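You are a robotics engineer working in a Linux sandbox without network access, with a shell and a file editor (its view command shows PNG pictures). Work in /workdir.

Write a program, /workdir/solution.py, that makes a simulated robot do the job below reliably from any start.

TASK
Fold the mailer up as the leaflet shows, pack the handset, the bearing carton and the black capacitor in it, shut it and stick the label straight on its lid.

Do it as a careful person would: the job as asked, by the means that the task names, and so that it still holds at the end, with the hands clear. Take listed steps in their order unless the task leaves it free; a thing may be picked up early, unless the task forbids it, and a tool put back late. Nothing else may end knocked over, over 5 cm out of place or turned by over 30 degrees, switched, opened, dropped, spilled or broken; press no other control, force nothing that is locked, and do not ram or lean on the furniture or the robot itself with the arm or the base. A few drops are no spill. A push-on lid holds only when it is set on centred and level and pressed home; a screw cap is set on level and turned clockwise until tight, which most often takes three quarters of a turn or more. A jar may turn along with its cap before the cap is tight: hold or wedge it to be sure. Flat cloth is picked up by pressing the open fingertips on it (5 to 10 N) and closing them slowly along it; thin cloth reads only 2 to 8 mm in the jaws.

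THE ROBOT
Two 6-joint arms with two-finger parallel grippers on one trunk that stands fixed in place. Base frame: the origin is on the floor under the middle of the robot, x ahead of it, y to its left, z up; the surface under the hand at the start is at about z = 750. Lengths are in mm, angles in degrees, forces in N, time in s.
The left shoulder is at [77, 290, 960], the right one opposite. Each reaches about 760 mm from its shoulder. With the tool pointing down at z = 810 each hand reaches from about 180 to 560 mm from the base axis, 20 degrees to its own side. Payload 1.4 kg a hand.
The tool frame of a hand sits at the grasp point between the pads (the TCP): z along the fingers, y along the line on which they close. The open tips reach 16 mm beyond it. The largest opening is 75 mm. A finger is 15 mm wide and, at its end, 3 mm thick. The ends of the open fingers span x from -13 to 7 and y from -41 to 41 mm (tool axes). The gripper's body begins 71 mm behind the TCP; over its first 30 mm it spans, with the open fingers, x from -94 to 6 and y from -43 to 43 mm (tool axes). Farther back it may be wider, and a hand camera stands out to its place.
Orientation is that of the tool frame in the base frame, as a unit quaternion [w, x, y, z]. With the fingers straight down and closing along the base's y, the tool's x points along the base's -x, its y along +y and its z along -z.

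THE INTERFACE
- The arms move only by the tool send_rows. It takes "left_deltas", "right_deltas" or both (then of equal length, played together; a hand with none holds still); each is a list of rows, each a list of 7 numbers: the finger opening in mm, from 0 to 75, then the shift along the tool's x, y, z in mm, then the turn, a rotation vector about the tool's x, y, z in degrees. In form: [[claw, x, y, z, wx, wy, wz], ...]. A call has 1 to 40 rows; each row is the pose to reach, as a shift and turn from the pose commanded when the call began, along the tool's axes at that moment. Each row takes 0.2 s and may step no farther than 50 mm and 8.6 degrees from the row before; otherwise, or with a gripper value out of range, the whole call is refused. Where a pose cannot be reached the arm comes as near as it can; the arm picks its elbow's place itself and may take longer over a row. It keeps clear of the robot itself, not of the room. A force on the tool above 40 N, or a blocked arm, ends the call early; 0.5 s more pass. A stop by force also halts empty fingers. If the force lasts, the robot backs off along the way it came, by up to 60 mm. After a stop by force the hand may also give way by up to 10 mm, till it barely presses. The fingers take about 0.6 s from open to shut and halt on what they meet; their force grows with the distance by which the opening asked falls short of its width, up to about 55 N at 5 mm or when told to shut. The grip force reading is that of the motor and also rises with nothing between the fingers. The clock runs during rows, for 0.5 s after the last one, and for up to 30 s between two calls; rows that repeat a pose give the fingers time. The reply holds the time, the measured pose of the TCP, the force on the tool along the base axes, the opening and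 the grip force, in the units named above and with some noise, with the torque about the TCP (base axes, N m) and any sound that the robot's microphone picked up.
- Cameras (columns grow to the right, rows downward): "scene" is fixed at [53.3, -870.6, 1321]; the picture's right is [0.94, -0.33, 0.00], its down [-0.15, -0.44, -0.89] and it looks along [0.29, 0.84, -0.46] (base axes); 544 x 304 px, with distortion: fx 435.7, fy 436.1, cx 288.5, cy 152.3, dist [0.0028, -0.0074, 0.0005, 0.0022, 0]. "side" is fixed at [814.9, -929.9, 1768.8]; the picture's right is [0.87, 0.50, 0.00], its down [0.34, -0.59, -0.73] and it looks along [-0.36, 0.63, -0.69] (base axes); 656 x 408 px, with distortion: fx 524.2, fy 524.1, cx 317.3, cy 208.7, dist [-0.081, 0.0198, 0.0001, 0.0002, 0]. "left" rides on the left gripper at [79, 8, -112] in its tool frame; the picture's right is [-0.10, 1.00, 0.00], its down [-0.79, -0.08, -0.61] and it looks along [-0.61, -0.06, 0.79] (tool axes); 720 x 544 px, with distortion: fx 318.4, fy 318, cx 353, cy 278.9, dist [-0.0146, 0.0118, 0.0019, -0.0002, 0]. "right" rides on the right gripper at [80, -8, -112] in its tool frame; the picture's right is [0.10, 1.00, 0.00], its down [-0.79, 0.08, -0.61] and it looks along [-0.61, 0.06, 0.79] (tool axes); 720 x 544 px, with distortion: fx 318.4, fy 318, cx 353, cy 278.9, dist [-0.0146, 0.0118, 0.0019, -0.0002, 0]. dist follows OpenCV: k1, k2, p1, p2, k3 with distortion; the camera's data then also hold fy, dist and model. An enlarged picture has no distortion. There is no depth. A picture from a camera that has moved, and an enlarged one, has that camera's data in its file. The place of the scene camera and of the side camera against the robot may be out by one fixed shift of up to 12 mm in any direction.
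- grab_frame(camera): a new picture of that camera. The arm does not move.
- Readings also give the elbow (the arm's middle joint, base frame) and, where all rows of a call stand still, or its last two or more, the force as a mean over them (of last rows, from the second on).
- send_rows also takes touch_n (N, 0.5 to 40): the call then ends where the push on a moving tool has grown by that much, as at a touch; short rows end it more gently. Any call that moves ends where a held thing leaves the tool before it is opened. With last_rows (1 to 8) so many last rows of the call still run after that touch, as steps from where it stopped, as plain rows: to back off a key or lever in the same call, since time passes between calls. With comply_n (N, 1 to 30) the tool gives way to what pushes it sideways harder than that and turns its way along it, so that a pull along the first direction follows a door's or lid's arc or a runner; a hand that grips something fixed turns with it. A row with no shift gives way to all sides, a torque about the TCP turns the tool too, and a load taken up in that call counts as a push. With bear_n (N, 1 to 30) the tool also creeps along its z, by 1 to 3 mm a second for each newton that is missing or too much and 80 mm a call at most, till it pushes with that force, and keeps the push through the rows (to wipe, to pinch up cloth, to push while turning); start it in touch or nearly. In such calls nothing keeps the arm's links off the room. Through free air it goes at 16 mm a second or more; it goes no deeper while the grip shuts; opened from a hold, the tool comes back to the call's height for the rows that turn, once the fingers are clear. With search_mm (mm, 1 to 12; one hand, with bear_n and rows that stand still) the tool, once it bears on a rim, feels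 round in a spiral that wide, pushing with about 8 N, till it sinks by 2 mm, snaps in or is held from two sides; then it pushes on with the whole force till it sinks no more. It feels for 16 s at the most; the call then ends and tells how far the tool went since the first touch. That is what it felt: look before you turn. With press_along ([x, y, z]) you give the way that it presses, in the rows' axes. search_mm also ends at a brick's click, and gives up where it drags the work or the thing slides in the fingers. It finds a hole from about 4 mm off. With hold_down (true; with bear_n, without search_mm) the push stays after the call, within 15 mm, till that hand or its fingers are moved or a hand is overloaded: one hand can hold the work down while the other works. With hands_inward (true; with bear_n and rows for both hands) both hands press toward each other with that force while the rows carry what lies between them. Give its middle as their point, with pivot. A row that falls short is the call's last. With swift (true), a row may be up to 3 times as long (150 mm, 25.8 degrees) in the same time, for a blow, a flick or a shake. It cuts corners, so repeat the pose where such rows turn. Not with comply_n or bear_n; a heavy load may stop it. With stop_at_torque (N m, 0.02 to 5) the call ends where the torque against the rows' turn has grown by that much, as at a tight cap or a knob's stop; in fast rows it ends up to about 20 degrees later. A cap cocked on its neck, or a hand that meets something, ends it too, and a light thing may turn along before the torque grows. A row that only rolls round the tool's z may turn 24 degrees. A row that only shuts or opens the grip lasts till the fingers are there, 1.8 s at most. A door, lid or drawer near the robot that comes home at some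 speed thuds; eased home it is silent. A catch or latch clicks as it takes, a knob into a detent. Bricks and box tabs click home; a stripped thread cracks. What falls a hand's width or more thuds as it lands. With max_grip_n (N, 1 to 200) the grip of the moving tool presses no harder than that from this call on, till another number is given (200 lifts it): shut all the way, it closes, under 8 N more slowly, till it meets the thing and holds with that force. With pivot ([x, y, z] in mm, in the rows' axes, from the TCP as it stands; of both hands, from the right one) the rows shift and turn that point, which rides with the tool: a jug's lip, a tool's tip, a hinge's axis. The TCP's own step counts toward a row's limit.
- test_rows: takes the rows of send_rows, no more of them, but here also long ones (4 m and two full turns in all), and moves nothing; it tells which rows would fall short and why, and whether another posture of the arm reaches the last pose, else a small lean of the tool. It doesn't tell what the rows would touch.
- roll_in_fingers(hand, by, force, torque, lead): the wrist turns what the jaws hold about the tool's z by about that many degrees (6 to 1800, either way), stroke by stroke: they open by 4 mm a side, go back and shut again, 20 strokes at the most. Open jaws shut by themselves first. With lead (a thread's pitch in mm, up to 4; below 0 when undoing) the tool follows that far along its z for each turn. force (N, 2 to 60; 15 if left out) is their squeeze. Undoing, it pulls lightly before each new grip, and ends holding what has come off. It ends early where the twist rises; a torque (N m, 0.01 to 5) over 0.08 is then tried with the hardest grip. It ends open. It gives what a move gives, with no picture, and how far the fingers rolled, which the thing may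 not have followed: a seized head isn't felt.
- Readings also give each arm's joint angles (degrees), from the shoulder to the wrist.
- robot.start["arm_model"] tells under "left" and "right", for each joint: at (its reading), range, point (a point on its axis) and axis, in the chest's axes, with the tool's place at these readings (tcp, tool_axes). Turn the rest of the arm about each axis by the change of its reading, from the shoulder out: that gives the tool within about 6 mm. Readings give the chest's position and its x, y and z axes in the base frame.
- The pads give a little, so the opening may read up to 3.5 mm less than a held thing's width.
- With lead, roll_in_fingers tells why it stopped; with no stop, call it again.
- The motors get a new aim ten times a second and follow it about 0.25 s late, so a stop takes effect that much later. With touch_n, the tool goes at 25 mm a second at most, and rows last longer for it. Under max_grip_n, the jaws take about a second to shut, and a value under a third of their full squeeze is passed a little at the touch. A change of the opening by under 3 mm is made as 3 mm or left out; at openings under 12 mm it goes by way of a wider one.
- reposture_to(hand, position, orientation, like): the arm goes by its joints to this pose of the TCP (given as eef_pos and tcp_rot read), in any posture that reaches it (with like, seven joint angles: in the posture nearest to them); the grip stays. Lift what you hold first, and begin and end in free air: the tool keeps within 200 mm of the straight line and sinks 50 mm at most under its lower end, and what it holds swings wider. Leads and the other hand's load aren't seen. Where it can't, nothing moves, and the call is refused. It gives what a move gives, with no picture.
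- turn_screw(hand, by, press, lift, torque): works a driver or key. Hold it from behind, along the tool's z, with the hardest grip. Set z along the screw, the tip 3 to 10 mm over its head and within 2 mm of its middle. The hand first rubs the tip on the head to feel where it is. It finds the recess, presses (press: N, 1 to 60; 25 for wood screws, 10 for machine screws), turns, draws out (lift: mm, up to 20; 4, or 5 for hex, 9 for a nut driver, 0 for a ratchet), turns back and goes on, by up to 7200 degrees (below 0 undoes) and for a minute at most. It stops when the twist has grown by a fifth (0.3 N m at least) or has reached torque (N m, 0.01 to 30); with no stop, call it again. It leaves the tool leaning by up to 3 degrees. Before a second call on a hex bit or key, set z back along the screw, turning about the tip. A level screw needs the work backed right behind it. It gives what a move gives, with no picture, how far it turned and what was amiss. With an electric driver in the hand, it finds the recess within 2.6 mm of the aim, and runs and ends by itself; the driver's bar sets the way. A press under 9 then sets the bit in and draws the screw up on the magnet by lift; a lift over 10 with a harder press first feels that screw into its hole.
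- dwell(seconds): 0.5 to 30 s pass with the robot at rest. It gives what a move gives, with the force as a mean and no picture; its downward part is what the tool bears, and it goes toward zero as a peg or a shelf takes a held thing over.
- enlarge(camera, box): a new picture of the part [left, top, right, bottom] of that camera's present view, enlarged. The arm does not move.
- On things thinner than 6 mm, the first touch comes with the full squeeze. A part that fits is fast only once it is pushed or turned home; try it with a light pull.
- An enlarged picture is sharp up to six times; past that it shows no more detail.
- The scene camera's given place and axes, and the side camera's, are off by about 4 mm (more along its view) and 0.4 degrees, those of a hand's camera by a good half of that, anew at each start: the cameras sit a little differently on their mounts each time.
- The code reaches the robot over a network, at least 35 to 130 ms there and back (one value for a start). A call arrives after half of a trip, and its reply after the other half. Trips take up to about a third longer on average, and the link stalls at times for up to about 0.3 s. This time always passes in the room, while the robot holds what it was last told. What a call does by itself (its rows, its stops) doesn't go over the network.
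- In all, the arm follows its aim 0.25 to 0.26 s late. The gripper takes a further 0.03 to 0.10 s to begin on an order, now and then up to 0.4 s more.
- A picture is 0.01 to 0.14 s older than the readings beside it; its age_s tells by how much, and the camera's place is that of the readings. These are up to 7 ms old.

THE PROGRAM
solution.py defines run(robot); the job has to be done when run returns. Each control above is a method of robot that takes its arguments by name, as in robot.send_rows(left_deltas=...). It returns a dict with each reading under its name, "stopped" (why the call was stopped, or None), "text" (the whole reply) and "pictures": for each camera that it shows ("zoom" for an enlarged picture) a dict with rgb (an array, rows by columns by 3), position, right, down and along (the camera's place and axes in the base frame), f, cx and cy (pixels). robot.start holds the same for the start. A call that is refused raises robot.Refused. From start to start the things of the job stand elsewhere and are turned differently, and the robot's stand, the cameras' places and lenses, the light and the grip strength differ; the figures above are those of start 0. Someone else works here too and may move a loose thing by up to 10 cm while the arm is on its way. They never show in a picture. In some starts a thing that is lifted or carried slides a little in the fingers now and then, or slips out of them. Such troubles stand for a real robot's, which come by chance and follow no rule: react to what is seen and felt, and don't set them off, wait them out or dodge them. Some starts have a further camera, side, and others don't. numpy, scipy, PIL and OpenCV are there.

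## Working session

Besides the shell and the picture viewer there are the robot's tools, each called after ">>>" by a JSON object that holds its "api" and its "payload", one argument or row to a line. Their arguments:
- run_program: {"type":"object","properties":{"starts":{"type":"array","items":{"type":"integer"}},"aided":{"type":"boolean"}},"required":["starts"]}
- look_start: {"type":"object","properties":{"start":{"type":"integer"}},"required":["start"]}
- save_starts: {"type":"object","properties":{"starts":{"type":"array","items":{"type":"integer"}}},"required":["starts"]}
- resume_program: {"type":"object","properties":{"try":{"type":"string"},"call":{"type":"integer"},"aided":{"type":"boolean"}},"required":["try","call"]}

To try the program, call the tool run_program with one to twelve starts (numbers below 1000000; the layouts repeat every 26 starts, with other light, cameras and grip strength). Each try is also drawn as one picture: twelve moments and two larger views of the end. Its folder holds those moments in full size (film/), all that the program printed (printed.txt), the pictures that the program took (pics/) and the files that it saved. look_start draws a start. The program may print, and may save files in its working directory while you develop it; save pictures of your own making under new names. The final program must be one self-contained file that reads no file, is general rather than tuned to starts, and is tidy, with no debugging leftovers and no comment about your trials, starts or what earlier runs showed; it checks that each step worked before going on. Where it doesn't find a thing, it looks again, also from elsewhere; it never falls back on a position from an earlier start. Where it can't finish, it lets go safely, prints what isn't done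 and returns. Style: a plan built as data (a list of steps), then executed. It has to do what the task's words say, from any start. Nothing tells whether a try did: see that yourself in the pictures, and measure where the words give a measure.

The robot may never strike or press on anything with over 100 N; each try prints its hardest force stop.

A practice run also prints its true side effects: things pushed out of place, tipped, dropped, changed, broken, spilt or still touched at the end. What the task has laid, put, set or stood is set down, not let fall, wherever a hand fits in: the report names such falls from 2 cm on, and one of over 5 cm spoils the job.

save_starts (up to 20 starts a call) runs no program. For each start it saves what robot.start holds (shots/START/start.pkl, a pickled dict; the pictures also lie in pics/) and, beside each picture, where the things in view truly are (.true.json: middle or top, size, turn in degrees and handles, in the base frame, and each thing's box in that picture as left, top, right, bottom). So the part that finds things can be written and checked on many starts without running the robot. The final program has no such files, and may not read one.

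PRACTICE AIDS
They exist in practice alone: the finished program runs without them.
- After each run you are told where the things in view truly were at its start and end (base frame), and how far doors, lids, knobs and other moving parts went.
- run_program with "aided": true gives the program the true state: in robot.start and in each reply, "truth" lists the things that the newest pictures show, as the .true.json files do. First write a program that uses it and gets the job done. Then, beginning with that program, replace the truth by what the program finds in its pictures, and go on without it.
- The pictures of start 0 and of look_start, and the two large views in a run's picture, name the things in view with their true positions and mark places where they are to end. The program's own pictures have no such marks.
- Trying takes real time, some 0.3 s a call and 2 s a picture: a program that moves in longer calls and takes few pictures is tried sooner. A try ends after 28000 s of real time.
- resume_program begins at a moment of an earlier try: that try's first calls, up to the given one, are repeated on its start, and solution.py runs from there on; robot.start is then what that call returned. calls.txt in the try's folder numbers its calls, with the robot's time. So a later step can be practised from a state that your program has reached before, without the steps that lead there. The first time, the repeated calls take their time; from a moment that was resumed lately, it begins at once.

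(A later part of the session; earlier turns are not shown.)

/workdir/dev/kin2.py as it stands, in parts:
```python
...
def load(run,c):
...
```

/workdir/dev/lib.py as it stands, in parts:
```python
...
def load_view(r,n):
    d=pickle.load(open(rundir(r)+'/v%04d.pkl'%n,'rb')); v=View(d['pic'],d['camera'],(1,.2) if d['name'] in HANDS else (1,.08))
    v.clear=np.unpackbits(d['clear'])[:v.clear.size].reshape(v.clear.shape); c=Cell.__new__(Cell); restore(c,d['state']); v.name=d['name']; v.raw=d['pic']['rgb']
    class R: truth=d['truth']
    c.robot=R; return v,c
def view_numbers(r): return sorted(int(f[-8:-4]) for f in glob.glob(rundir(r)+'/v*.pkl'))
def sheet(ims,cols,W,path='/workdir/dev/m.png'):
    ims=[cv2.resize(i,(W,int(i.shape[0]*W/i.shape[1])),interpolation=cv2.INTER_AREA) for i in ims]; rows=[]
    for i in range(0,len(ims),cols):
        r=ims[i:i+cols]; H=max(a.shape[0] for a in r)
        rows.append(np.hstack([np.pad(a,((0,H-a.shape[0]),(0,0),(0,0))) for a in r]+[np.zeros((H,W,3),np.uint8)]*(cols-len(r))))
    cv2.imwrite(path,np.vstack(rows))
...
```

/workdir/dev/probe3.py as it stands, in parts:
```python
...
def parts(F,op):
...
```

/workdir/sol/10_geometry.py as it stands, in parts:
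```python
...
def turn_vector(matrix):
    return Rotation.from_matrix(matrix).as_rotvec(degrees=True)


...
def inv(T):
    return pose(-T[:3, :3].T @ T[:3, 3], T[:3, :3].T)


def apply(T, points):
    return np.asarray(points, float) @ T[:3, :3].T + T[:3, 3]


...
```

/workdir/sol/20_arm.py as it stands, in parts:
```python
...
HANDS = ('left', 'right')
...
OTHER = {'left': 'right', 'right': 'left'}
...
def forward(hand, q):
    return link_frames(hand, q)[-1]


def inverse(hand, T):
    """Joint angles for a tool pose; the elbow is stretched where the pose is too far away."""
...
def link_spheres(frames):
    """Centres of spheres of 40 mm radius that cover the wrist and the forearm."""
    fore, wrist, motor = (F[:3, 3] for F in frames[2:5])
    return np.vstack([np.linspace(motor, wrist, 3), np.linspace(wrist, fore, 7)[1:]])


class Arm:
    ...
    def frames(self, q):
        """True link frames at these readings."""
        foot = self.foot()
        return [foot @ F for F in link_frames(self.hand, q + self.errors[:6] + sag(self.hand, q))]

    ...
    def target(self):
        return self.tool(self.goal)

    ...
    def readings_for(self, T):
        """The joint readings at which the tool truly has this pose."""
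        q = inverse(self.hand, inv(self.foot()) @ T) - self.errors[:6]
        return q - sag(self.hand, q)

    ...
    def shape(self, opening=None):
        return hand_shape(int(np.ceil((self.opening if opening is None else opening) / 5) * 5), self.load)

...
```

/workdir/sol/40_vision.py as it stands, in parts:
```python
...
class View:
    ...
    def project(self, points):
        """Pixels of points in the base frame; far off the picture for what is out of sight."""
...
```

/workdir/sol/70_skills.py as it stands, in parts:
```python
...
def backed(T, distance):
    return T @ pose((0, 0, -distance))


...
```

```bash
cd /workdir && cat > dev/t3.py <<'E'
exec(open('/workdir/dev/lib.py').read())
for r in sys.argv[1:]:
  for n in view_numbers(r):
    v,c=load_view(r,n)
    print(r,n,' | '.join('%s lead %s cmd-read %s'%(h[0],a.lead,inverse(h,a.command)-a.joints) for h,a in c.arms.items()))
E
python3 dev/t3.py 042 | awk 'NR%2==0'; grep -n "TEXT\|REACH\|==" runs/042_start4/printed.txt | cut -c1-420
```

```text
042 473 l lead [ 0.5  2.5 -4.5  5.8  1.5  0.8] cmd-read [ 0.4  2.1 -4.3  5.8  1.4  1. ] | r lead [0. 0. 0. 0. 0. 0.] cmd-read [ 0.3 -0.5 -0.5  0.4  0.2  0.5]
042 475 l lead [ 0.5  2.5 -4.5  5.8  1.5  0.8] cmd-read [ 0.4  2.1 -4.3  5.8  1.4  1. ] | r lead [0. 0. 0. 0. 0. 0.] cmd-read [ 0.3 -0.5 -0.5  0.4  0.2  0.5]
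042 488 l lead [0.  4.1 2.9 1.8 2.3 0.3] cmd-read [ 0.5  5.9 -0.3  5.6  3.3  0.1] | r lead [ 0.5  0.5  0.2  0.1 -0.3  0.1] cmd-read [ 0.5  0.8 -0.7 -0.6 -0.4  0.2]
042 506 l lead [0.  0.5 0.4 0.3 0.3 0. ] cmd-read [ 0.5  1.8 -2.6  4.6  1.   0.4] | r lead [0. 0. 0. 0. 0. 0.] cmd-read [-0.3 -1.   0.3  0.  -0.4 -0.5]
042 518 l lead [0.  0.5 0.4 0.3 0.3 0. ] cmd-read [ 0.5  1.9 -2.9  5.2  1.1  0.3] | r lead [0. 0. 0. 0. 0. 0.] cmd-read [-0.2  0.7 -0.6  0.5 -0.3 -0.2]
042 520 l lead [0.  0.5 0.4 0.3 0.3 0. ] cmd-read [ 0.5  1.9 -2.9  5.2  1.1  0.3] | r lead [0. 0. 0. 0. 0. 0.] cmd-read [-0.2  0.7 -0.6  0.5 -0.3 -0.2]
042 530 l lead [0. 0. 0. 0. 0. 0.] cmd-read [ 0.7  3.5 -5.3  5.4  1.2  0.8] | r lead [0. 0. 0. 0. 0. 0.] cmd-read [-0.2  0.8 -0.7  0.6 -0.3 -0.2]
042 532 l lead [0. 0. 0. 0. 0. 0.] cmd-read [ 0.7  3.5 -5.3  5.4  1.2  0.8] | r lead [0. 0. 0. 0. 0. 0.] cmd-read [-0.2  0.8 -0.7  0.6 -0.3 -0.2]
1:== 21 roll the right wall in (call 464)
10:== 22 let go of the box (call 521)
```

```bash
cd /workdir && python3 dev/t3.py 041 040 039 | awk 'NR%2==0' | cut -c1-200; for r in 039 040 041; do grep -n "TEXT\|REACH\|==" runs/${r}_start4/printed.txt | cut -c1-420; done; grep -h "RESUME=" runs/04[0-3]_start4/solution.py
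```

```text
041 383 l lead [0. 0. 0. 0. 0. 0.] cmd-read [ 0.8  4.9 -7.6  5.6  1.   0.9] | r lead [0.  4.5 3.1 2.3 4.9 0.1] cmd-read [1.  4.6 2.5 2.4 5.8 0.1]
041 385 l lead [0. 0. 0. 0. 0. 0.] cmd-read [ 0.8  4.9 -7.6  5.6  1.   0.9] | r lead [0.  4.5 3.1 2.3 4.9 0.1] cmd-read [1.  4.6 2.5 2.4 5.8 0.1]
041 388 l lead [0. 0. 0. 0. 0. 0.] cmd-read [ 0.8  4.9 -7.6  5.6  1.   0.9] | r lead [0.  4.5 3.1 2.3 4.9 0.1] cmd-read [1.  4.6 2.5 2.4 5.8 0.1]
041 400 l lead [ 0.   1.2  0.9  0.6 -0.5 -0. ] cmd-read [-0.1  3.1 -4.2  7.8  0.2  0. ] | r lead [0.  4.5 3.1 2.3 4.9 0.1] cmd-read [ 0.9  4.6  2.5  2.7  5.8 -0. ]
041 404 l lead [ 0.   3.   2.2  1.5 -1.2 -0.1] cmd-read [-0.3  4.1 -3.6  9.5  0.5 -0.2] | r lead [0.  4.5 3.1 2.3 4.9 0.1] cmd-read [0.8 4.6 2.4 2.9 5.8 0.1]
041 408 l lead [ 0.   5.5  3.9  2.8 -2.2 -0.2] cmd-read [-0.7  4.7 -2.4 11.8  1.5 -0.6] | r lead [0.  4.5 3.1 2.3 4.9 0.1] cmd-read [0.8 4.6 2.5 2.8 5.7 0. ]
041 410 l lead [ 0.   5.5  3.9  2.8 -2.2 -0.2] cmd-read [-0.7  4.7 -2.4 11.8  1.5 -0.6] | r lead [0.  4.5 3.1 2.3 4.9 0.1] cmd-read [0.8 4.6 2.5 2.8 5.7 0. ]
041 415 l lead [0. 0. 0. 0. 0. 0.] cmd-read [-0.1  2.5 -6.2  6.   0.7  0.1] | r lead [0.  4.5 3.1 2.3 4.9 0.1] cmd-read [0.8 4.5 2.6 2.8 5.9 0.1]
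041 427 l lead [0. 0. 0. 0. 0. 0.] cmd-read [ 0.8  4.1 -6.6  5.3  1.2  0.8] | r lead [0. 0. 0. 0. 0. 0.] cmd-read [-0.3  0.8 -0.6  0.5  0.   0.2]
041 429 l lead [0. 0. 0. 0. 0. 0.] cmd-read [ 0.8  4.1 -6.6  5.3  1.2  0.8] | r lead [0. 0. 0. 0. 0. 0.] cmd-read [-0.3  0.8 -0.6  0.5  0.   0.2]
041 434 l lead [0. 0. 0. 0. 0. 0.] cmd-read [ 0.8  4.2 -6.7  5.4  1.2  0.9] | r lead [0. 0. 0. 0. 0. 0.] cmd-read [ 0.3  1.  -0.6  0.   0.5  0.1]
040 473 l lead [ 0.5  2.4 -4.5  6.   1.5  0.9] cmd-read [ 0.5  1.9 -4.3  5.9  1.7  1.2] | r lead [0. 0. 0. 0. 0. 0.] cmd-read [ 0.3 -0.5 -0.5  0.4  0.2  0.5]
040 475 l lead [ 0.5  2.4 -4.5  6.   1.5  0.9] cmd-read [ 0.5  1.9 -4.3  5.9  1.7  1.2] | r lead [0. 0. 0. 0. 0. 0.] cmd-read [ 0.3 -0.5 -0.5  0.4  0.2  0.5]
040 488 l lead [0.  4.1 2.9 1.8 2.3 0.3] cmd-read [ 0.5  6.  -0.6  5.9  3.3 -0.3] | r lead [ 0.5  0.5  0.2  0.1 -0.3  0.1] cmd-read [ 0.5  0.7 -0.6 -0.9 -0.3  0.5]
040 506 l lead [0.  0.5 0.4 0.3 0.3 0. ] cmd-read [ 0.3  2.  -2.9  5.   0.9  0.3] | r lead [ 0.   1.   0.6  0.5 -0.4 -0. ] cmd-read [-0.3  0.7  1.4 -0.5 -0.8 -0.2]
040 514 l lead [0.  0.5 0.4 0.3 0.3 0. ] cmd-read [ 0.3  2.  -3.   5.1  0.9  0.3] | r lead [0. 0. 0. 0. 0. 0.] cmd-read [-0.2  0.3 -0.1 -0.1 -0.4 -0.2]
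040 516 l lead [0.  0.5 0.4 0.3 0.3 0. ] cmd-read [ 0.3  2.  -3.   5.1  0.9  0.3] | r lead [0. 0. 0. 0. 0. 0.] cmd-read [-0.2  0.3 -0.1 -0.1 -0.4 -0.2]
040 518 l lead [0.  0.5 0.4 0.3 0.3 0. ] cmd-read [ 0.3  2.  -3.   5.1  0.9  0.3] | r lead [0. 0. 0. 0. 0. 0.] cmd-read [-0.2  0.3 -0.1 -0.1 -0.4 -0.2]
040 520 l lead [0.  0.5 0.4 0.3 0.3 0. ] cmd-read [ 0.3  2.  -3.   5.1  0.9  0.3] | r lead [0. 0. 0. 0. 0. 0.] cmd-read [-0.2  0.3 -0.1 -0.1 -0.4 -0.2]
039 391 l lead [0. 0. 0. 0. 0. 0.] cmd-read [ 0.8  4.8 -7.4  5.4  1.   0.9] | r lead [0. 0. 0. 0. 0. 0.] cmd-read [-0.3  0.8 -0.6  0.4  0.1  0.2]
039 393 l lead [0. 0. 0. 0. 0. 0.] cmd-read [ 0.8  4.8 -7.4  5.4  1.   0.9] | r lead [0. 0. 0. 0. 0. 0.] cmd-read [-0.3  0.8 -0.6  0.4  0.1  0.2]
039 405 l lead [0.  4.8 3.2 1.9 1.5 0.1] cmd-read [ 0.1  6.8 -0.6  6.3  1.6  0.1] | r lead [0. 0. 0. 0. 0. 0.] cmd-read [-0.3  0.8 -0.6  0.5  0.2  0.1]
039 415 l lead [0.  4.1 2.8 1.4 1.9 0.1] cmd-read [ 0.2  5.8 -1.   7.5  3.9  0.1] | r lead [0. 0. 0. 0. 0. 0.] cmd-read [-0.1 -0.5  0.5 -0.5  0.1  0.2]
039 417 l lead [0.  4.1 2.8 1.4 1.9 0.1] cmd-read [ 0.2  5.8 -1.   7.5  3.9  0.1] | r lead [0. 0. 0. 0. 0. 0.] cmd-read [-0.1 -0.5  0.5 -0.5  0.1  0.2]
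039 430 l lead [0.  4.1 2.8 1.4 1.9 0.1] cmd-read [ 0.2  5.8 -1.   7.4  3.9  0.1] | r lead [0. 0. 0. 0. 0. 0.] cmd-read [ 0.1  0.6 -0.2  0.1 -0.1  0. ]
039 432 l lead [0.  4.1 2.8 1.4 1.9 0.1] cmd-read [ 0.2  5.8 -1.   7.4  3.9  0.1] | r lead [0. 0. 0. 0. 0. 0.] cmd-read [ 0.1  0.6 -0.2  0.1 -0.1  0. ]
039 439 l lead [0.  4.1 2.8 1.4 1.9 0.1] cmd-read [ 0.2  5.8 -1.   7.5  4.1  0.1] | r lead [0. 0. 0. 0. 0. 0.] cmd-read [ 0.  -0.4 -0.3  0.8  0.2 -0.1]
039 441 l lead [0.  4.1 2.8 1.4 1.9 0.1] cmd-read [ 0.2  5.8 -1.   7.5  4.1  0.1] | r lead [0. 0. 0. 0. 0. 0.] cmd-read [ 0.  -0.4 -0.3  0.8  0.2 -0.1]
039 454 l lead [0.  4.1 2.8 1.4 1.9 0.1] cmd-read [ 0.3  5.7 -1.1  7.7  4.2  0.1] | r lead [ 0.1  0.   0.   0.1 -0.2  0.1] cmd-read [ 0.2 -0.4  0.3 -0.2  0.2  0.1]
039 461 l lead [0.  4.1 2.8 1.4 1.9 0.1] cmd-read [ 0.2  5.8 -1.1  7.8  4.1  0. ] | r lead [0. 0. 0. 0. 0. 0.] cmd-read [ 0.3 -0.5 -0.7  0.6  0.2  0.5]
039 463 l lead [0.  4.1 2.8 1.4 1.9 0.1] cmd-read [ 0.2  5.8 -1.1  7.8  4.1  0. ] | r lead [0. 0. 0. 0. 0. 0.] cmd-read [ 0.3 -0.5 -0.7  0.6  0.2  0.5]
039 472 l lead [ 0.6  2.5 -5.   5.8  1.4  0.7] cmd-read [ 0.7  2.4 -4.9  5.4  1.4  0.7] | r lead [0. 0. 0. 0. 0. 0.] cmd-read [ 0.3 -0.5 -0.6  0.4  0.2  0.5]
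039 474 l lead [ 0.6  2.5 -5.   5.8  1.4  0.7] cmd-read [ 0.7  2.4 -4.9  5.4  1.4  0.7] | r lead [0. 0. 0. 0. 0. 0.] cmd-read [ 0.3 -0.5 -0.6  0.4  0.2  0.5]
039 487 l lead [0.  4.1 2.8 1.4 1.9 0.1] cmd-read [ 0.4  5.6 -0.7  5.6  2.1 -0. ] | r lead [ 0.5  0.5  0.2  0.1 -0.3  0.1] cmd-read [ 0.6  0.8 -0.9 -0.3  0.1  0.3]
039 489 l lead [0.  4.1 2.8 1.4 1.9 0.1] cmd-read [ 0.4  5.6 -0.7  5.6  2.1 -0. ] | r lead [ 0.5  0.5  0.2  0.1 -0.3  0.1] cmd-read [ 0.6  0.8 -0.9 -0.3  0.1  0.3]
039 505 l lead [0. 0. 0. 0. 0. 0.] cmd-read [0. 0. 0. 0. 0. 0.] | r lead [0. 0. 0. 0. 0. 0.] cmd-read [0. 0. 0. 0. 0. 0.]
039 507 l lead [0. 0. 0. 0. 0. 0.] cmd-read [0. 0. 0. 0. 0. 0.] | r lead [0. 0. 0. 0. 0. 0.] cmd-read [0. 0. 0. 0. 0. 0.]
1:== 16 let go of the box (call 381)
3:== 17 hold the box (call 393)
5:== 18 shift the box (call 406)
7:== 19 fold the right back ear in (call 418)
12:== 20 fold the right front ear in (call 441)
17:== 21 roll the right wall in (call 464)
20:   TEXT 503 stopped in row 6 (left hand): the force on the tool passed its limit at 40 N (the readings are from after the stop); the commanded pose is now the measured one 
1:== 21 roll the right wall in (call 464)
1:== 16 probe (call 381)
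RESUME=('039', 21)
RESUME=('038', 16)
RESUME=('039', 21)
RESUME=('042', 23)
```

```bash
cd /workdir && python3 dev/t3.py 038 036 | cut -c1-200 | awk 'NR%2==0'; for r in 036 038; do grep -n "TEXT\|REACH\|==" runs/${r}_start4/printed.txt | cut -c1-520; done; grep -h "RESUME=" runs/03[68]_start4/solution.py;  python3 dev/t3.py 049 | tail -3;  grep -h "TEXT" runs/0[3-6]*/printed.txt | cut -c10-330 | sed 's/^ *[0-9]* //; s/row [0-9]*/row N/' | sort | uniq -c | sort -rn | head
```

```text
038 309 l lead [ 0.2  0.1  0.2  0.3 -0.2 -0.2] cmd-read [ 0.3 -0.8  0.   1.2  0.5 -0.5] | r lead [0.  4.5 3.1 2.3 4.9 0.1] cmd-read [ 0.2  4.5  2.2  3.8  5.5 -0.3]
038 315 l lead [0. 0. 0. 0. 0. 0.] cmd-read [ 0.2  0.6 -0.7  0.2 -0.5 -0.6] | r lead [0.  4.5 3.1 2.3 4.9 0.1] cmd-read [ 0.2  4.5  2.3  3.7  5.5 -0.3]
038 317 l lead [0. 0. 0. 0. 0. 0.] cmd-read [ 0.2  0.6 -0.7  0.2 -0.5 -0.6] | r lead [0.  4.5 3.1 2.3 4.9 0.1] cmd-read [ 0.2  4.5  2.3  3.7  5.5 -0.3]
038 326 l lead [0. 0. 0. 0. 0. 0.] cmd-read [ 0.2  0.6 -0.6  0.2 -0.5 -0.6] | r lead [-0.4  0.7  0.3  0.9  0.2 -0.3] cmd-read [-0.4  0.5  0.5  1.   0.4  0.2]
038 328 l lead [0. 0. 0. 0. 0. 0.] cmd-read [ 0.2  0.6 -0.6  0.2 -0.5 -0.6] | r lead [-0.4  0.7  0.3  0.9  0.2 -0.3] cmd-read [-0.4  0.5  0.5  1.   0.4  0.2]
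038 341 l lead [ 0.5  0.5  0.2  0.1 -1.   0.3] cmd-read [ 0.8 -0.4  0.2 -1.  -0.7  0.5] | r lead [0.  4.5 3.1 2.3 4.9 0.1] cmd-read [ 1.   4.7  2.4  2.3  5.7 -0. ]
038 345 l lead [ 1.1  0.3 -0.2 -0.6 -2.6  0.9] cmd-read [ 0.3  0.7 -0.5  0.5  0.3  0.5] | r lead [0.  4.5 3.1 2.3 4.9 0.1] cmd-read [ 1.   4.7  2.4  2.3  5.7 -0. ]
038 349 l lead [ 1.   0.8  0.2 -0.1 -2.2  0.6] cmd-read [ 0.2  0.9 -0.4  0.9 -0.2 -0. ] | r lead [0.  4.5 3.1 2.3 4.9 0.1] cmd-read [ 1.   4.7  2.4  2.3  5.6 -0.1]
038 353 l lead [ 0.6  1.2  0.6  0.5 -1.5  0.3] cmd-read [ 0.2  0.9  0.4  1.3  0.4 -0. ] | r lead [0.  4.5 3.1 2.3 4.9 0.1] cmd-read [ 1.   4.7  2.4  2.3  5.6 -0.1]
038 357 l lead [ 0.2  1.4  1.   1.  -0.6 -0.1] cmd-read [ 0.1  1.3 -0.4  1.5  0.6 -0.4] | r lead [0.  4.5 3.1 2.3 4.9 0.1] cmd-read [ 1.   4.7  2.4  2.3  5.6 -0.1]
038 361 l lead [ 0.   0.9  0.7  0.7 -0.3 -0.1] cmd-read [-0.2  1.  -0.2  1.4  0.8 -0.7] | r lead [0.  4.5 3.1 2.3 4.9 0.1] cmd-read [ 1.   4.7  2.4  2.3  5.6 -0.1]
038 365 l lead [ 0.   0.9  0.6  0.6 -0.5 -0. ] cmd-read [ 0.   1.1 -0.3  1.4  1.  -0.7] | r lead [0.  4.5 3.1 2.3 4.9 0.1] cmd-read [ 1.   4.7  2.4  2.3  5.6 -0.1]
038 369 l lead [ 0.   0.9  0.6  0.6 -0.5 -0. ] cmd-read [-0.7  1.9  1.   0.  -0.2 -0.4] | r lead [0.  4.5 3.1 2.3 4.9 0.1] cmd-read [ 1.   4.7  2.4  2.5  5.7 -0.1]
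038 371 l lead [ 0.   0.9  0.6  0.6 -0.5 -0. ] cmd-read [-0.7  1.9  1.   0.  -0.2 -0.4] | r lead [0.  4.5 3.1 2.3 4.9 0.1] cmd-read [ 1.   4.7  2.4  2.5  5.7 -0.1]
038 379 l lead [0. 0. 0. 0. 0. 0.] cmd-read [ 0.8  4.9 -7.6  5.6  1.   0.9] | r lead [0.  4.5 3.1 2.3 4.9 0.1] cmd-read [1.  4.6 2.5 2.4 5.8 0.1]
038 381 l lead [0. 0. 0. 0. 0. 0.] cmd-read [ 0.8  4.9 -7.6  5.6  1.   0.9] | r lead [0.  4.5 3.1 2.3 4.9 0.1] cmd-read [1.  4.6 2.5 2.4 5.8 0.1]
036 267 l lead [-0.1 -0.2 -0.5 -0.5  0.2  0.2] cmd-read [ 0.1 -0.6 -0.2 -0.2  0.3 -0.5] | r lead [0.  4.5 3.1 2.3 4.9 0.1] cmd-read [ 0.2  4.7  2.3  3.3  5.2 -0.1]
036 274 l lead [0. 0. 0. 0. 0. 0.] cmd-read [ 0.1 -0.6 -1.   0.5  0.6 -0. ] | r lead [0.  4.5 3.1 2.3 4.9 0.1] cmd-read [ 0.3  4.6  2.3  3.5  5.4 -0. ]
036 276 l lead [0. 0. 0. 0. 0. 0.] cmd-read [ 0.1 -0.6 -1.   0.5  0.6 -0. ] | r lead [0.  4.5 3.1 2.3 4.9 0.1] cmd-read [ 0.3  4.6  2.3  3.5  5.4 -0. ]
036 289 l lead [ 0.   0.   0.   0.  -0.1  0. ] cmd-read [ 0.2 -0.7  0.   0.1  0.3  0.2] | r lead [0.  4.5 3.1 2.3 4.9 0.1] cmd-read [ 0.3  4.5  2.4  3.4  5.5 -0. ]
036 291 l lead [ 0.   0.   0.   0.  -0.1  0. ] cmd-read [ 0.2 -0.7  0.   0.1  0.3  0.2] | r lead [0.  4.5 3.1 2.3 4.9 0.1] cmd-read [ 0.3  4.5  2.4  3.4  5.5 -0. ]
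036 298 l lead [0. 0. 0. 0. 0. 0.] cmd-read [ 0.5 -0.4 -0.8  0.3  0.8  0.6] | r lead [0.  4.5 3.1 2.3 4.9 0.1] cmd-read [ 0.2  4.5  2.4  3.4  5.5 -0. ]
036 300 l lead [0. 0. 0. 0. 0. 0.] cmd-read [ 0.5 -0.4 -0.8  0.3  0.8  0.6] | r lead [0.  4.5 3.1 2.3 4.9 0.1] cmd-read [ 0.2  4.5  2.4  3.4  5.5 -0. ]
036 302 l lead [0. 0. 0. 0. 0. 0.] cmd-read [ 0.5 -0.4 -0.8  0.3  0.8  0.6] | r lead [0.  4.5 3.1 2.3 4.9 0.1] cmd-read [ 0.2  4.5  2.4  3.4  5.5 -0. ]
036 304 l lead [0. 0. 0. 0. 0. 0.] cmd-read [ 0.5 -0.4 -0.8  0.3  0.8  0.6] | r lead [0.  4.5 3.1 2.3 4.9 0.1] cmd-read [ 0.2  4.5  2.4  3.4  5.5 -0. ]
1:== 12 fold the left back ear in (call 254)
6:== 13 fold the left front ear in (call 277)
11:== 14 square the back wall (call 300)
1:== 14 square the back wall (call 300)
5:== 15 roll the left wall in (call 317)
RESUME=('032', 12)
RESUME=('036', 14)
049 895 l lead [0. 0. 0. 0. 0. 0.] cmd-read [ 0.8  3.9 -5.9  5.6  1.5  0.5] | r lead [0. 0. 0. 0. 0. 0.] cmd-read [-0.   0.2  0.2  0.8  0.4 -0. ]
049 908 l lead [0. 0. 0. 0. 0. 0.] cmd-read [-0.   5.3 -7.6  5.4 -0.5  0.6] | r lead [-0.   0.  -0.5  0.6 -0.1 -0.6] cmd-read [ 0.   0.  -0.9  0.7 -0.2 -0.6]
049 941 l lead [0. 0. 0. 0. 0. 0.] cmd-read [-0.   5.2 -7.5  5.6 -0.4  0.6] | r lead [0. 0. 0. 0. 0. 0.] cmd-read [-0.2 -4.3 -2.4 -7.1 -7.7 -0.9]
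      1 stopped in row N (right hand): the held thing left the tool; the commanded pose is now the measured one 
      1 stopped in row N (left hand): the held thing left the tool; the commanded pose is now the measured one 
      1 stopped in row N (left hand): the force on the tool passed its limit at 40 N (the readings are from after the stop); the commanded pose is now the measured one 
```

```bash
cd /workdir && grep -n "def roll_side" -A48 runs/038_start4/solution.py | tail -20 | cut -c1-200; sed -n 368,382p runs/038_start4/calls.txt; python3 - <<'E'
import pickle
for n,r in pickle.load(open('/workdir/runs/038_start4/log.pkl','rb')):
    if 366<n<380: print(n,r['left_joint angles'],r['left_gripper_width'],r['stopped'],repr(r['text'][:60]),repr(r['text'][-250:]))
E
```

```text
1846-    cell.mailer = rolled[-1]
1847-    snap(cell, 'squeezed', ('scene', 'side', holder)); tipinfo(cell, side)
1848-    let_go(cell, side, 30, 75)
1849-    watch(cell, side)
1850-    snap(cell, 'free', ('scene', 'side', holder, side))
1851-
1852-
1853-# ---------------------------------------------------------------------------- the plan
1854-
1855-PLAN = [
1856-    ('find the blank', find_mailer),
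1857-    ('calibrate the arms', calibrate_arms),
1858-    ('find the items and the label', survey),
1859-    ('slide the blank to the edge', slide_to_edge),
1860-    ('tip the blank', tip_blank),
1861-    ('take the wing', take_wing),
1862-    ('bend the front wall', bend_front_wall),
1863-    ('carry the blank', carry_blank),
1864-    ('bend the back wall', bend_back_wall),
1865-    ('raise the back wall', raise_back_wall),
368 376.7 s send_rows
369 376.8 s enlarge
370 377.0 s enlarge
371 377.1 s grab_frame
372 377.3 s test_rows
373 378.8 s send_rows
374 378.9 s test_rows
375 380.7 s send_rows
376 381.0 s test_rows
377 383.8 s send_rows
378 384.0 s enlarge
379 384.1 s enlarge
380 384.3 s grab_frame
381 384.5 s grab_frame
368 [37.1, 29.8, 0.0, 114.6, 4.4, 112.5, 37.2] 6.0 None 'clock: 376.7\nleft_eef_pos: [430.8, 67.9, 803.3]\nleft_tcp_rot' "30.0, 0.0, 115.2, 11.2, 49.4, -56.1]\nright_elbow: [196.0, -232.0, 1189.0]\nleft joints allow a turn about the tool's z of: [160.0, -80.0]\nchest position: [-0.5, -0.1, 960.0]\nchest axes: [[1.0, 0.0, 0.0004], [0.0, 1.0, 0.0001], [-0.0004, -0.0001, 1.0]]"
373 [37.2, 29.6, 0.0, 114.6, 4.4, 112.6, 37.1] 30.0 None 'clock: 378.8\nleft_eef_pos: [431.2, 66.9, 804.9]\nleft_tcp_rot' "30.0, 0.0, 115.2, 11.2, 49.4, -56.1]\nright_elbow: [196.0, -232.0, 1189.0]\nleft joints allow a turn about the tool's z of: [160.0, -80.0]\nchest position: [-0.4, -0.1, 960.0]\nchest axes: [[1.0, 0.0, 0.0003], [0.0, 1.0, 0.0001], [-0.0003, -0.0001, 1.0]]"
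375 [41.3, 14.6, 0.0, 122.3, 10.8, 114.9, 41.3] 30.0 None 'clock: 380.7\nleft_eef_pos: [386.6, 71.2, 859.3]\nleft_tcp_rot' "30.0, 0.0, 115.2, 11.2, 49.4, -56.1]\nright_elbow: [196.0, -232.0, 1189.0]\nleft joints allow a turn about the tool's z of: [170.0, -70.0]\nchest position: [-0.4, -0.1, 960.0]\nchest axes: [[1.0, 0.0, 0.0003], [0.0, 1.0, 0.0001], [-0.0003, -0.0001, 1.0]]"
377 [14.6, 25.7, 0.0, 84.5, 56.6, 60.3, -12.3] 30.0 None 'clock: 383.8\nleft_eef_pos: [422.8, 128.8, 942.8]\nleft_tcp_ro' "0.0, 0.0, 115.2, 11.1, 49.4, -56.1]\nright_elbow: [196.2, -230.9, 1189.1]\nleft joints allow a turn about the tool's z of: [110.0, -130.0]\nchest position: [-0.4, -0.1, 960.0]\nchest axes: [[1.0, 0.0, 0.0002], [0.0, 1.0, 0.0001], [-0.0002, -0.0001, 1.0]]"
```

```bash
cd /workdir && python3 - <<'E'
import pickle,glob,re,collections
for n,r in pickle.load(open('/workdir/runs/038_start4/log.pkl','rb')):
    if n in(375,377): print(n,r['text'],[k for k in r])
C=collections.Counter()
for f in glob.glob('/workdir/runs/0[2-6]*/log.pkl'):
    for n,r in pickle.load(open(f,'rb')):
        for l in r['text'].split('\n'):
            C[re.sub(r'[-\d.]+','#',l)[:150]]+=1
for k,v in C.items(): print(v,k)
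E
grep -n "def drive" -A36 runs/038_start4/solution.py | tail -26
```

```text
375 clock: 380.7
left_eef_pos: [386.6, 71.2, 859.3]
left_tcp_rot: [0.341, -0.059, 0.938, -0.024]
left_ft_force: [1.9, -2.1, 0.1]
left_ft_torque: [0.0, -0.01, -0.07]
left_gripper_width: 30.0
left_grip_force: 0.1
left_joint angles: [41.3, 14.6, 0.0, 122.3, 10.8, 114.9, 41.3]
left_elbow: [124.8, 243.0, 1214.9]
right_eef_pos: [388.3, -44.1, 806.7]
right_tcp_rot: [-0.272, 0.661, -0.641, -0.28]
right_ft_force: [-1.5, -4.4, 16.4]
right_ft_torque: [0.04, 0.01, -0.03]
right_gripper_width: 1.7
right_grip_force: 24.1
right_joint angles: [26.8, 30.0, 0.0, 115.2, 11.2, 49.4, -56.1]
right_elbow: [196.0, -232.0, 1189.0]
left joints allow a turn about the tool's z of: [170.0, -70.0]
chest position: [-0.4, -0.1, 960.0]
chest axes: [[1.0, 0.0, 0.0003], [0.0, 1.0, 0.0001], [-0.0003, -0.0001, 1.0]] ['stopped', 'text', 'clock', 'left_eef_pos', 'left_tcp_rot', 'left_ft_force', 'left_ft_torque', 'left_gripper_width', 'left_grip_force', 'left_joint angles', 'left_elbow', 'right_eef_pos', 'right_tcp_rot', 'right_ft_force', 'right_ft_torque', 'right_gripper_width', 'right_grip_force', 'right_joint angles', 'right_elbow', "left joints allow a turn about the tool's z of", 'chest position', 'chest axes', 'truth']
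377 clock: 383.8
left_eef_pos: [422.8, 128.8, 942.8]
left_tcp_rot: [0.107, 0.252, 0.927, -0.256]
left_ft_force: [-3.1, 0.5, -0.8]
left_ft_torque: [0.05, -0.01, 0.03]
left_gripper_width: 30.0
left_grip_force: 0.1
left_joint angles: [14.6, 25.7, 0.0, 84.5, 56.6, 60.3, -12.3]
left_elbow: [190.1, 265.8, 1198.1]
right_eef_pos: [388.3, -43.9, 806.7]
right_tcp_rot: [-0.272, 0.661, -0.641, -0.281]
right_ft_force: [-1.7, -4.2, 15.6]
right_ft_torque: [0.09, 0.04, 0.0]
right_gripper_width: 1.7
right_grip_force: 24.2
right_joint angles: [26.8, 30.0, 0.0, 115.2, 11.1, 49.4, -56.1]
right_elbow: [196.2, -230.9, 1189.1]
left joints allow a turn about the tool's z of: [110.0, -130.0]
chest position: [-0.4, -0.1, 960.0]
chest axes: [[1.0, 0.0, 0.0002], [0.0, 1.0, 0.0001], [-0.0002, -0.0001, 1.0]] ['stopped', 'text', 'clock', 'left_eef_pos', 'left_tcp_rot', 'left_ft_force', 'left_ft_torque', 'left_gripper_width', 'left_grip_force', 'left_joint angles', 'left_elbow', 'right_eef_pos', 'right_tcp_rot', 'right_ft_force', 'right_ft_torque', 'right_gripper_width', 'right_grip_force', 'right_joint angles', 'right_elbow', "left joints allow a turn about the tool's z of", 'chest position', 'chest axes', 'truth']
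988-            jaws[hand] = np.interp(progress, (0, 1), (arm.opening, arm.opening if opening is None else opening))
989-            arm.opening = jaws[hand][-1]
990-        for first in range(0, count, 40):
991-            deltas = {}
992-            for hand, poses in rows.items():
993-                deltas[hand + '_deltas'] = list(map(self.arms[hand].row_to, poses, jaws[hand]))[first:first + 40]
994-            verdict = self.robot.test_rows(**deltas)['text']
995-            if 'every row' not in verdict:
996-                for hand in rows:
997-                    arm = self.arms[hand]
998-                    arm.goal = inverse(hand, arm.command) - arm.lead
999-                raise Trouble('a move is out of reach: ' + verdict[:300])
1000-            reply = self.note(self.robot.send_rows(**deltas, **options))
1001-            for hand, poses in rows.items():
1002-                self.arms[hand].command = poses[first:first + 40][-1]
1003-            if reply['stopped']:
1004-                for hand, arm in self.arms.items():
1005-                    arm.command, arm.goal, arm.lead = read_pose(reply, hand), arm.joints, np.zeros(6)
1006-                raise (Slip if 'held thing' in reply['stopped'] else Trouble)(reply['stopped'])
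1007-        return reply
1008-
1009-    def path_through(self, hand, poses, forces=None):
1010-        """Straight lines through true poses; the command leads by what makes the fingertips push with the forces."""
1011-        arm = self.arms[hand]
1012-        path, last, lead = [], arm.target(), arm.lead
1013-        for k, T in enumerate(poses):Traceback (most recent call last):
  File "<stdin>", line 6, in <module>
ValueError: too many values to unpack (expected 2)
```

```bash
cd /workdir && cat > dev/t4.py <<'E'
exec(open('/workdir/dev/lib.py').read())
for r,ns in (('038',(371,379)),('039',(391,)),('043',(538,573,576,611,614,649)),('049',(895,908))):
  for n in ns:
    v,c=load_view(r,n); a=c.arms['left']; R=forward('left',a.joints); W=R@inv(a.command)
    print(r,n,'rot',turn_vector(W[:3,:3]),'dpos',R[:3,3]-a.command[:3,3],'at',a.command[:3,3],'tool',(inv(a.command)@R)[:3,3],turn_vector((inv(a.command)@R)[:3,:3]))
v,c=load_view('038',371); a=c.arms['left']; print(a.goal,a.lead,a.readings_for(backed(a.target(),75)))
E
python3 dev/t4.py; python3 - <<'E'
import pickle,glob,re,collections
C=collections.Counter()
for f in glob.glob('/workdir/runs/0[3-6]*/log.pkl'):
    for e in pickle.load(open(f,'rb')):
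        for l in e[1]['text'].split('\n'):
            C[re.sub(r'[-\d.]+','#',l)[:170]]+=1
for k,v in C.items(): print(v,k)
E
```

```text
038 371 rot [-1.9 -2.5 -0.2] dpos [  7.9 -11.7  18.9] at [422.9  79.6 784.4] tool [-16.2 -12.7 -11.4] [ 1.9 -2.3 -1. ]
038 379 rot [-1.6 -3.  -0.1] dpos [-7.5  5.8 -0.1] at [430.3 123.  942.9] tool [ 8.9  0.7 -3.1] [ 0.2 -3.   1.6]
039 391 rot [-1.6 -3.  -0.1] dpos [-6.9  6.   0.2] at [430.3 123.  942.9] tool [ 8.4  1.  -3.4] [ 0.2 -3.   1.6]
043 538 rot [-2.  -2.4 -1.3] dpos [ -5.1   0.1 -10. ] at [407.7 384.3 870.2] tool [8.1 4.  6.6] [ 3.3 -0.2 -0.6]
043 573 rot [-1.6 -3.4 -0.2] dpos [-1.4  1.5  3.8] at [415.2 115.8 885. ] tool [ 0.4  0.2 -4.3] [3.  1.8 1.2]
043 576 rot [-2.1 -2.3 -0.3] dpos [-5.1  1.  -4.2] at [486.3 307.5 868.7] tool [ 6.3 -2.2  0.4] [ 0.4 -3.1 -0.1]
043 611 rot [-2.  -3.5 -0.2] dpos [-3.4  1.9  5.6] at [415.9 125.7 894.3] tool [ 0.7  2.4 -6.3] [4.  0.1 0.7]
043 614 rot [-1.4 -2.2 -0. ] dpos [ -2.2   3.2 -10.6] at [317.9 217.9 871.6] tool [ 6.9 -1.5  8.8] [-1.6 -2.   0.5]
043 649 rot [-1.6 -1.9  0.1] dpos [-5.1  4.7 -4. ] at [374.9  -4.4 893.7] tool [-3.6 -6.8  2.1] [-2.   0.9 -1.2]
049 895 rot [-2.6 -2.6 -0.5] dpos [-5.   2.7 -6.8] at [350.3 178.7 944.9] tool [ 4.2 -7.3  2.7] [-2.5 -2.8 -0.1]
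049 908 rot [-1.6 -3.2  0.1] dpos [-8.7  9.  12.1] at [ 448.7 -133.1  934.9] tool [ -6.6  -8.3 -13.8] [-1.6 -1.7  2.7]
[ 36.6  30.3 114.5   4.4 113.   37.2] [ 0.   0.9  0.6  0.6 -0.5 -0. ] [ 41.2  16.9 117.4  16.7 115.1  41.7]
597 clock: #
597 left_eef_pos: [#, #, #]
597 left_tcp_rot: [#, #, #, #]
597 left_ft_force: [#, #, #]
597 left_ft_torque: [#, #, #]
597 left_gripper_width: #
597 left_grip_force: #
597 left_joint angles: [#, #, #, #, #, #, #]
597 left_elbow: [#, #, #]
597 right_eef_pos: [#, #, #]
597 right_tcp_rot: [#, #, #, #]
597 right_ft_force: [#, #, #]
597 right_ft_torque: [#, #, #]
597 right_gripper_width: #
597 right_grip_force: #
597 right_joint angles: [#, #, #, #, #, #, #]
597 right_elbow: [#, #, #]
370 right joints allow a turn about the tool's z of: [#, #]
597 chest position: [#, #, #]
597 chest axes: [[#, #, #], [#, #, #], [#, #, #]]
236 left joints allow a turn about the tool's z of: [#, #]
91 left_mean force: [#, #, #]
91 right_mean force: [#, #, #]
3 the left forearm leant on something, up to # N
2 heard: click, click
1 stopped in row # (left hand): the held thing left the tool; the commanded pose is now the measured one
1 left hand out of reach, approached as far as the arm can: row # (row #: the arm can't take that pose from this posture; short by # mm and # degrees)
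1 stops so far: #, the hardest at # N
1 stopped in row # (left hand): the force on the tool passed its limit at # N (the readings are from after the stop); the commanded pose is now the measured one
1 stopped in row # (right hand): the held thing left the tool; the commanded pose is now the measured one
```

```bash
cd /workdir && python3 - <<'E'
import pickle,glob,re,collections
for f in sorted(glob.glob('/workdir/runs/0[3-6]*/log.pkl')):
    for e in pickle.load(open(f,'rb')):
        for l in e[1]['text'].split('\n'):
            if 'out of reach' in l or 'leant' in l or 'stopped' in l: print(f,e[0],l)
for e in pickle.load(open('/workdir/runs/038_start4/log.pkl','rb')):
    if e[0]>354: print(e[0],e[1]['left_eef_pos'],e[1]['left_joint angles'],e[1]['left_ft_force'],e[1]['left_gripper_width'])
E
grep -n "def roll_side" -A42 runs/038_start4/solution.py | tail -22 | cut -c1-200
```

```text
/workdir/runs/035_start4/log.pkl 343 stopped in row 2 (left hand): the held thing left the tool; the commanded pose is now the measured one
/workdir/runs/038_start4/log.pkl 373 left hand out of reach, approached as far as the arm can: row 1 (row 1: the arm can't take that pose from this posture; short by 0.0 mm and 3.0 degrees)
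/workdir/runs/039_start4/log.pkl 503 stopped in row 6 (left hand): the force on the tool passed its limit at 40 N (the readings are from after the stop); the commanded pose is now the measured one
/workdir/runs/043_start4/log.pkl 635 the left forearm leant on something, up to 4 N
/workdir/runs/043_start4/log.pkl 637 the left forearm leant on something, up to 7 N
/workdir/runs/043_start4/log.pkl 639 the left forearm leant on something, up to 7 N
/workdir/runs/054_start4/log.pkl 935 stopped in row 6 (right hand): the held thing left the tool; the commanded pose is now the measured one
356 [428.8, 58.4, 824.0] [34.5, 24.4, 0.0, 119.4, -0.6, 103.1, 40.9] [-0.4, 0.4, 2.7] 48.5
360 [430.4, 57.2, 814.6] [36.2, 27.3, 0.0, 116.3, 2.1, 107.3, 39.8] [-1.5, 1.4, 0.7] 37.9
364 [430.4, 59.0, 804.8] [38.0, 30.7, 0.0, 112.0, 7.2, 112.5, 38.9] [-1.8, 0.2, 1.3] 21.8
368 [430.8, 67.9, 803.3] [37.1, 29.8, 0.0, 114.6, 4.4, 112.5, 37.2] [-1.4, -1.0, 7.7] 6.0
373 [431.2, 66.9, 804.9] [37.2, 29.6, 0.0, 114.6, 4.4, 112.6, 37.1] [0.7, -1.8, -0.7] 30.0
375 [386.6, 71.2, 859.3] [41.3, 14.6, 0.0, 122.3, 10.8, 114.9, 41.3] [1.9, -2.1, 0.1] 30.0
377 [422.8, 128.8, 942.8] [14.6, 25.7, 0.0, 84.5, 56.6, 60.3, -12.3] [-3.1, 0.5, -0.8] 30.0
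1838-    forces = resistance(rolled) + 2.5 * inward
1839-    cell.arms[side].opening = 13
1840-    for k, (inner, opening, _) in enumerate(ROLL):
1841-        insist(cell, side, rolls[k], forces[k] if inner < 120 else -3 * UP, 40, opening=opening)
1842-        cell.mailer = rolled[k]
1843-        snap(cell, 'roll %d' % k, ('side', holder)); tipinfo(cell, side)
1844-    cell.arms[side].opening = 0
1845-    insist(cell, side, rolls[-1], -3 * UP, 20, wait=1.4, max_grip_n=PINCH_FORCE)
1846-    cell.mailer = rolled[-1]
1847-    snap(cell, 'squeezed', ('scene', 'side', holder)); tipinfo(cell, side)
1848-    let_go(cell, side, 30, 75)
1849-    watch(cell, side)
1850-    snap(cell, 'free', ('scene', 'side', holder, side))
1851-
1852-
1853-# ---------------------------------------------------------------------------- the plan
1854-
1855-PLAN = [
1856-    ('find the blank', find_mailer),
1857-    ('calibrate the arms', calibrate_arms),
1858-    ('find the items and the label', survey),
1859-    ('slide the blank to the edge', slide_to_edge),
```

```bash
cd /workdir && cat > dev/t5.py <<'E'
exec(open('/workdir/dev/lib.py').read())
ims=[]
for r,n in (('049',None),):
    pass
def show(v,c,scale=1):
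    im=v.raw[:,:,::-1].copy(); im=(255*(im/255.)**.6).astype(np.uint8)
    for h,a in c.arms.items():
        F=a.frames(a.joints)
        for part in a.shape(a.width).parts[-4:]:
            P=apply(F[-1],part)
            if apply(inv(v.camera),P)[:,2].min()>20: cv2.polylines(im,[cv2.convexHull(v.project(P).astype(np.int32))],True,(0,255,0),1)
        for p in link_spheres(F):
            z=apply(inv(v.camera),p)[2]
            if z>60: u=v.project(p[None])[0]; cv2.circle(im,(int(u[0]),int(u[1])),int(40*v.focal[0]/z),(0,0,255),1)
        for d in (50,100):
            u=v.project(apply(F[3],np.array([(d,0,-74)])))[0]; cv2.circle(im,(int(u[0]),int(u[1])),3,(255,255,0),-1)
    return im
for r in ('048','045','044','036','032'):
    for n in view_numbers(r):
        v,c=load_view(r,n)
        if v.name in HANDS:
            o=c.arms[OTHER[v.name]]; p=o.frames(o.joints)[4][:3,3]; u=v.project(p[None])[0]
            if 150<u[0]<570 and 60<u[1]<330: print(r,n); ims.append(show(v,c))
        else:
            k=sum(((v.project(a.frames(a.joints)[4][None,:3,3])[0]-v.size/2).__abs__()<v.size*.35).all() for a in c.arms.values())
            if k: print(r,n,v.name); ims.append(show(v,c))
sheet(ims[::max(1,len(ims)//6)][:6],3,640)
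E
python3 dev/t5.py | wc -l
```

```text
34
```

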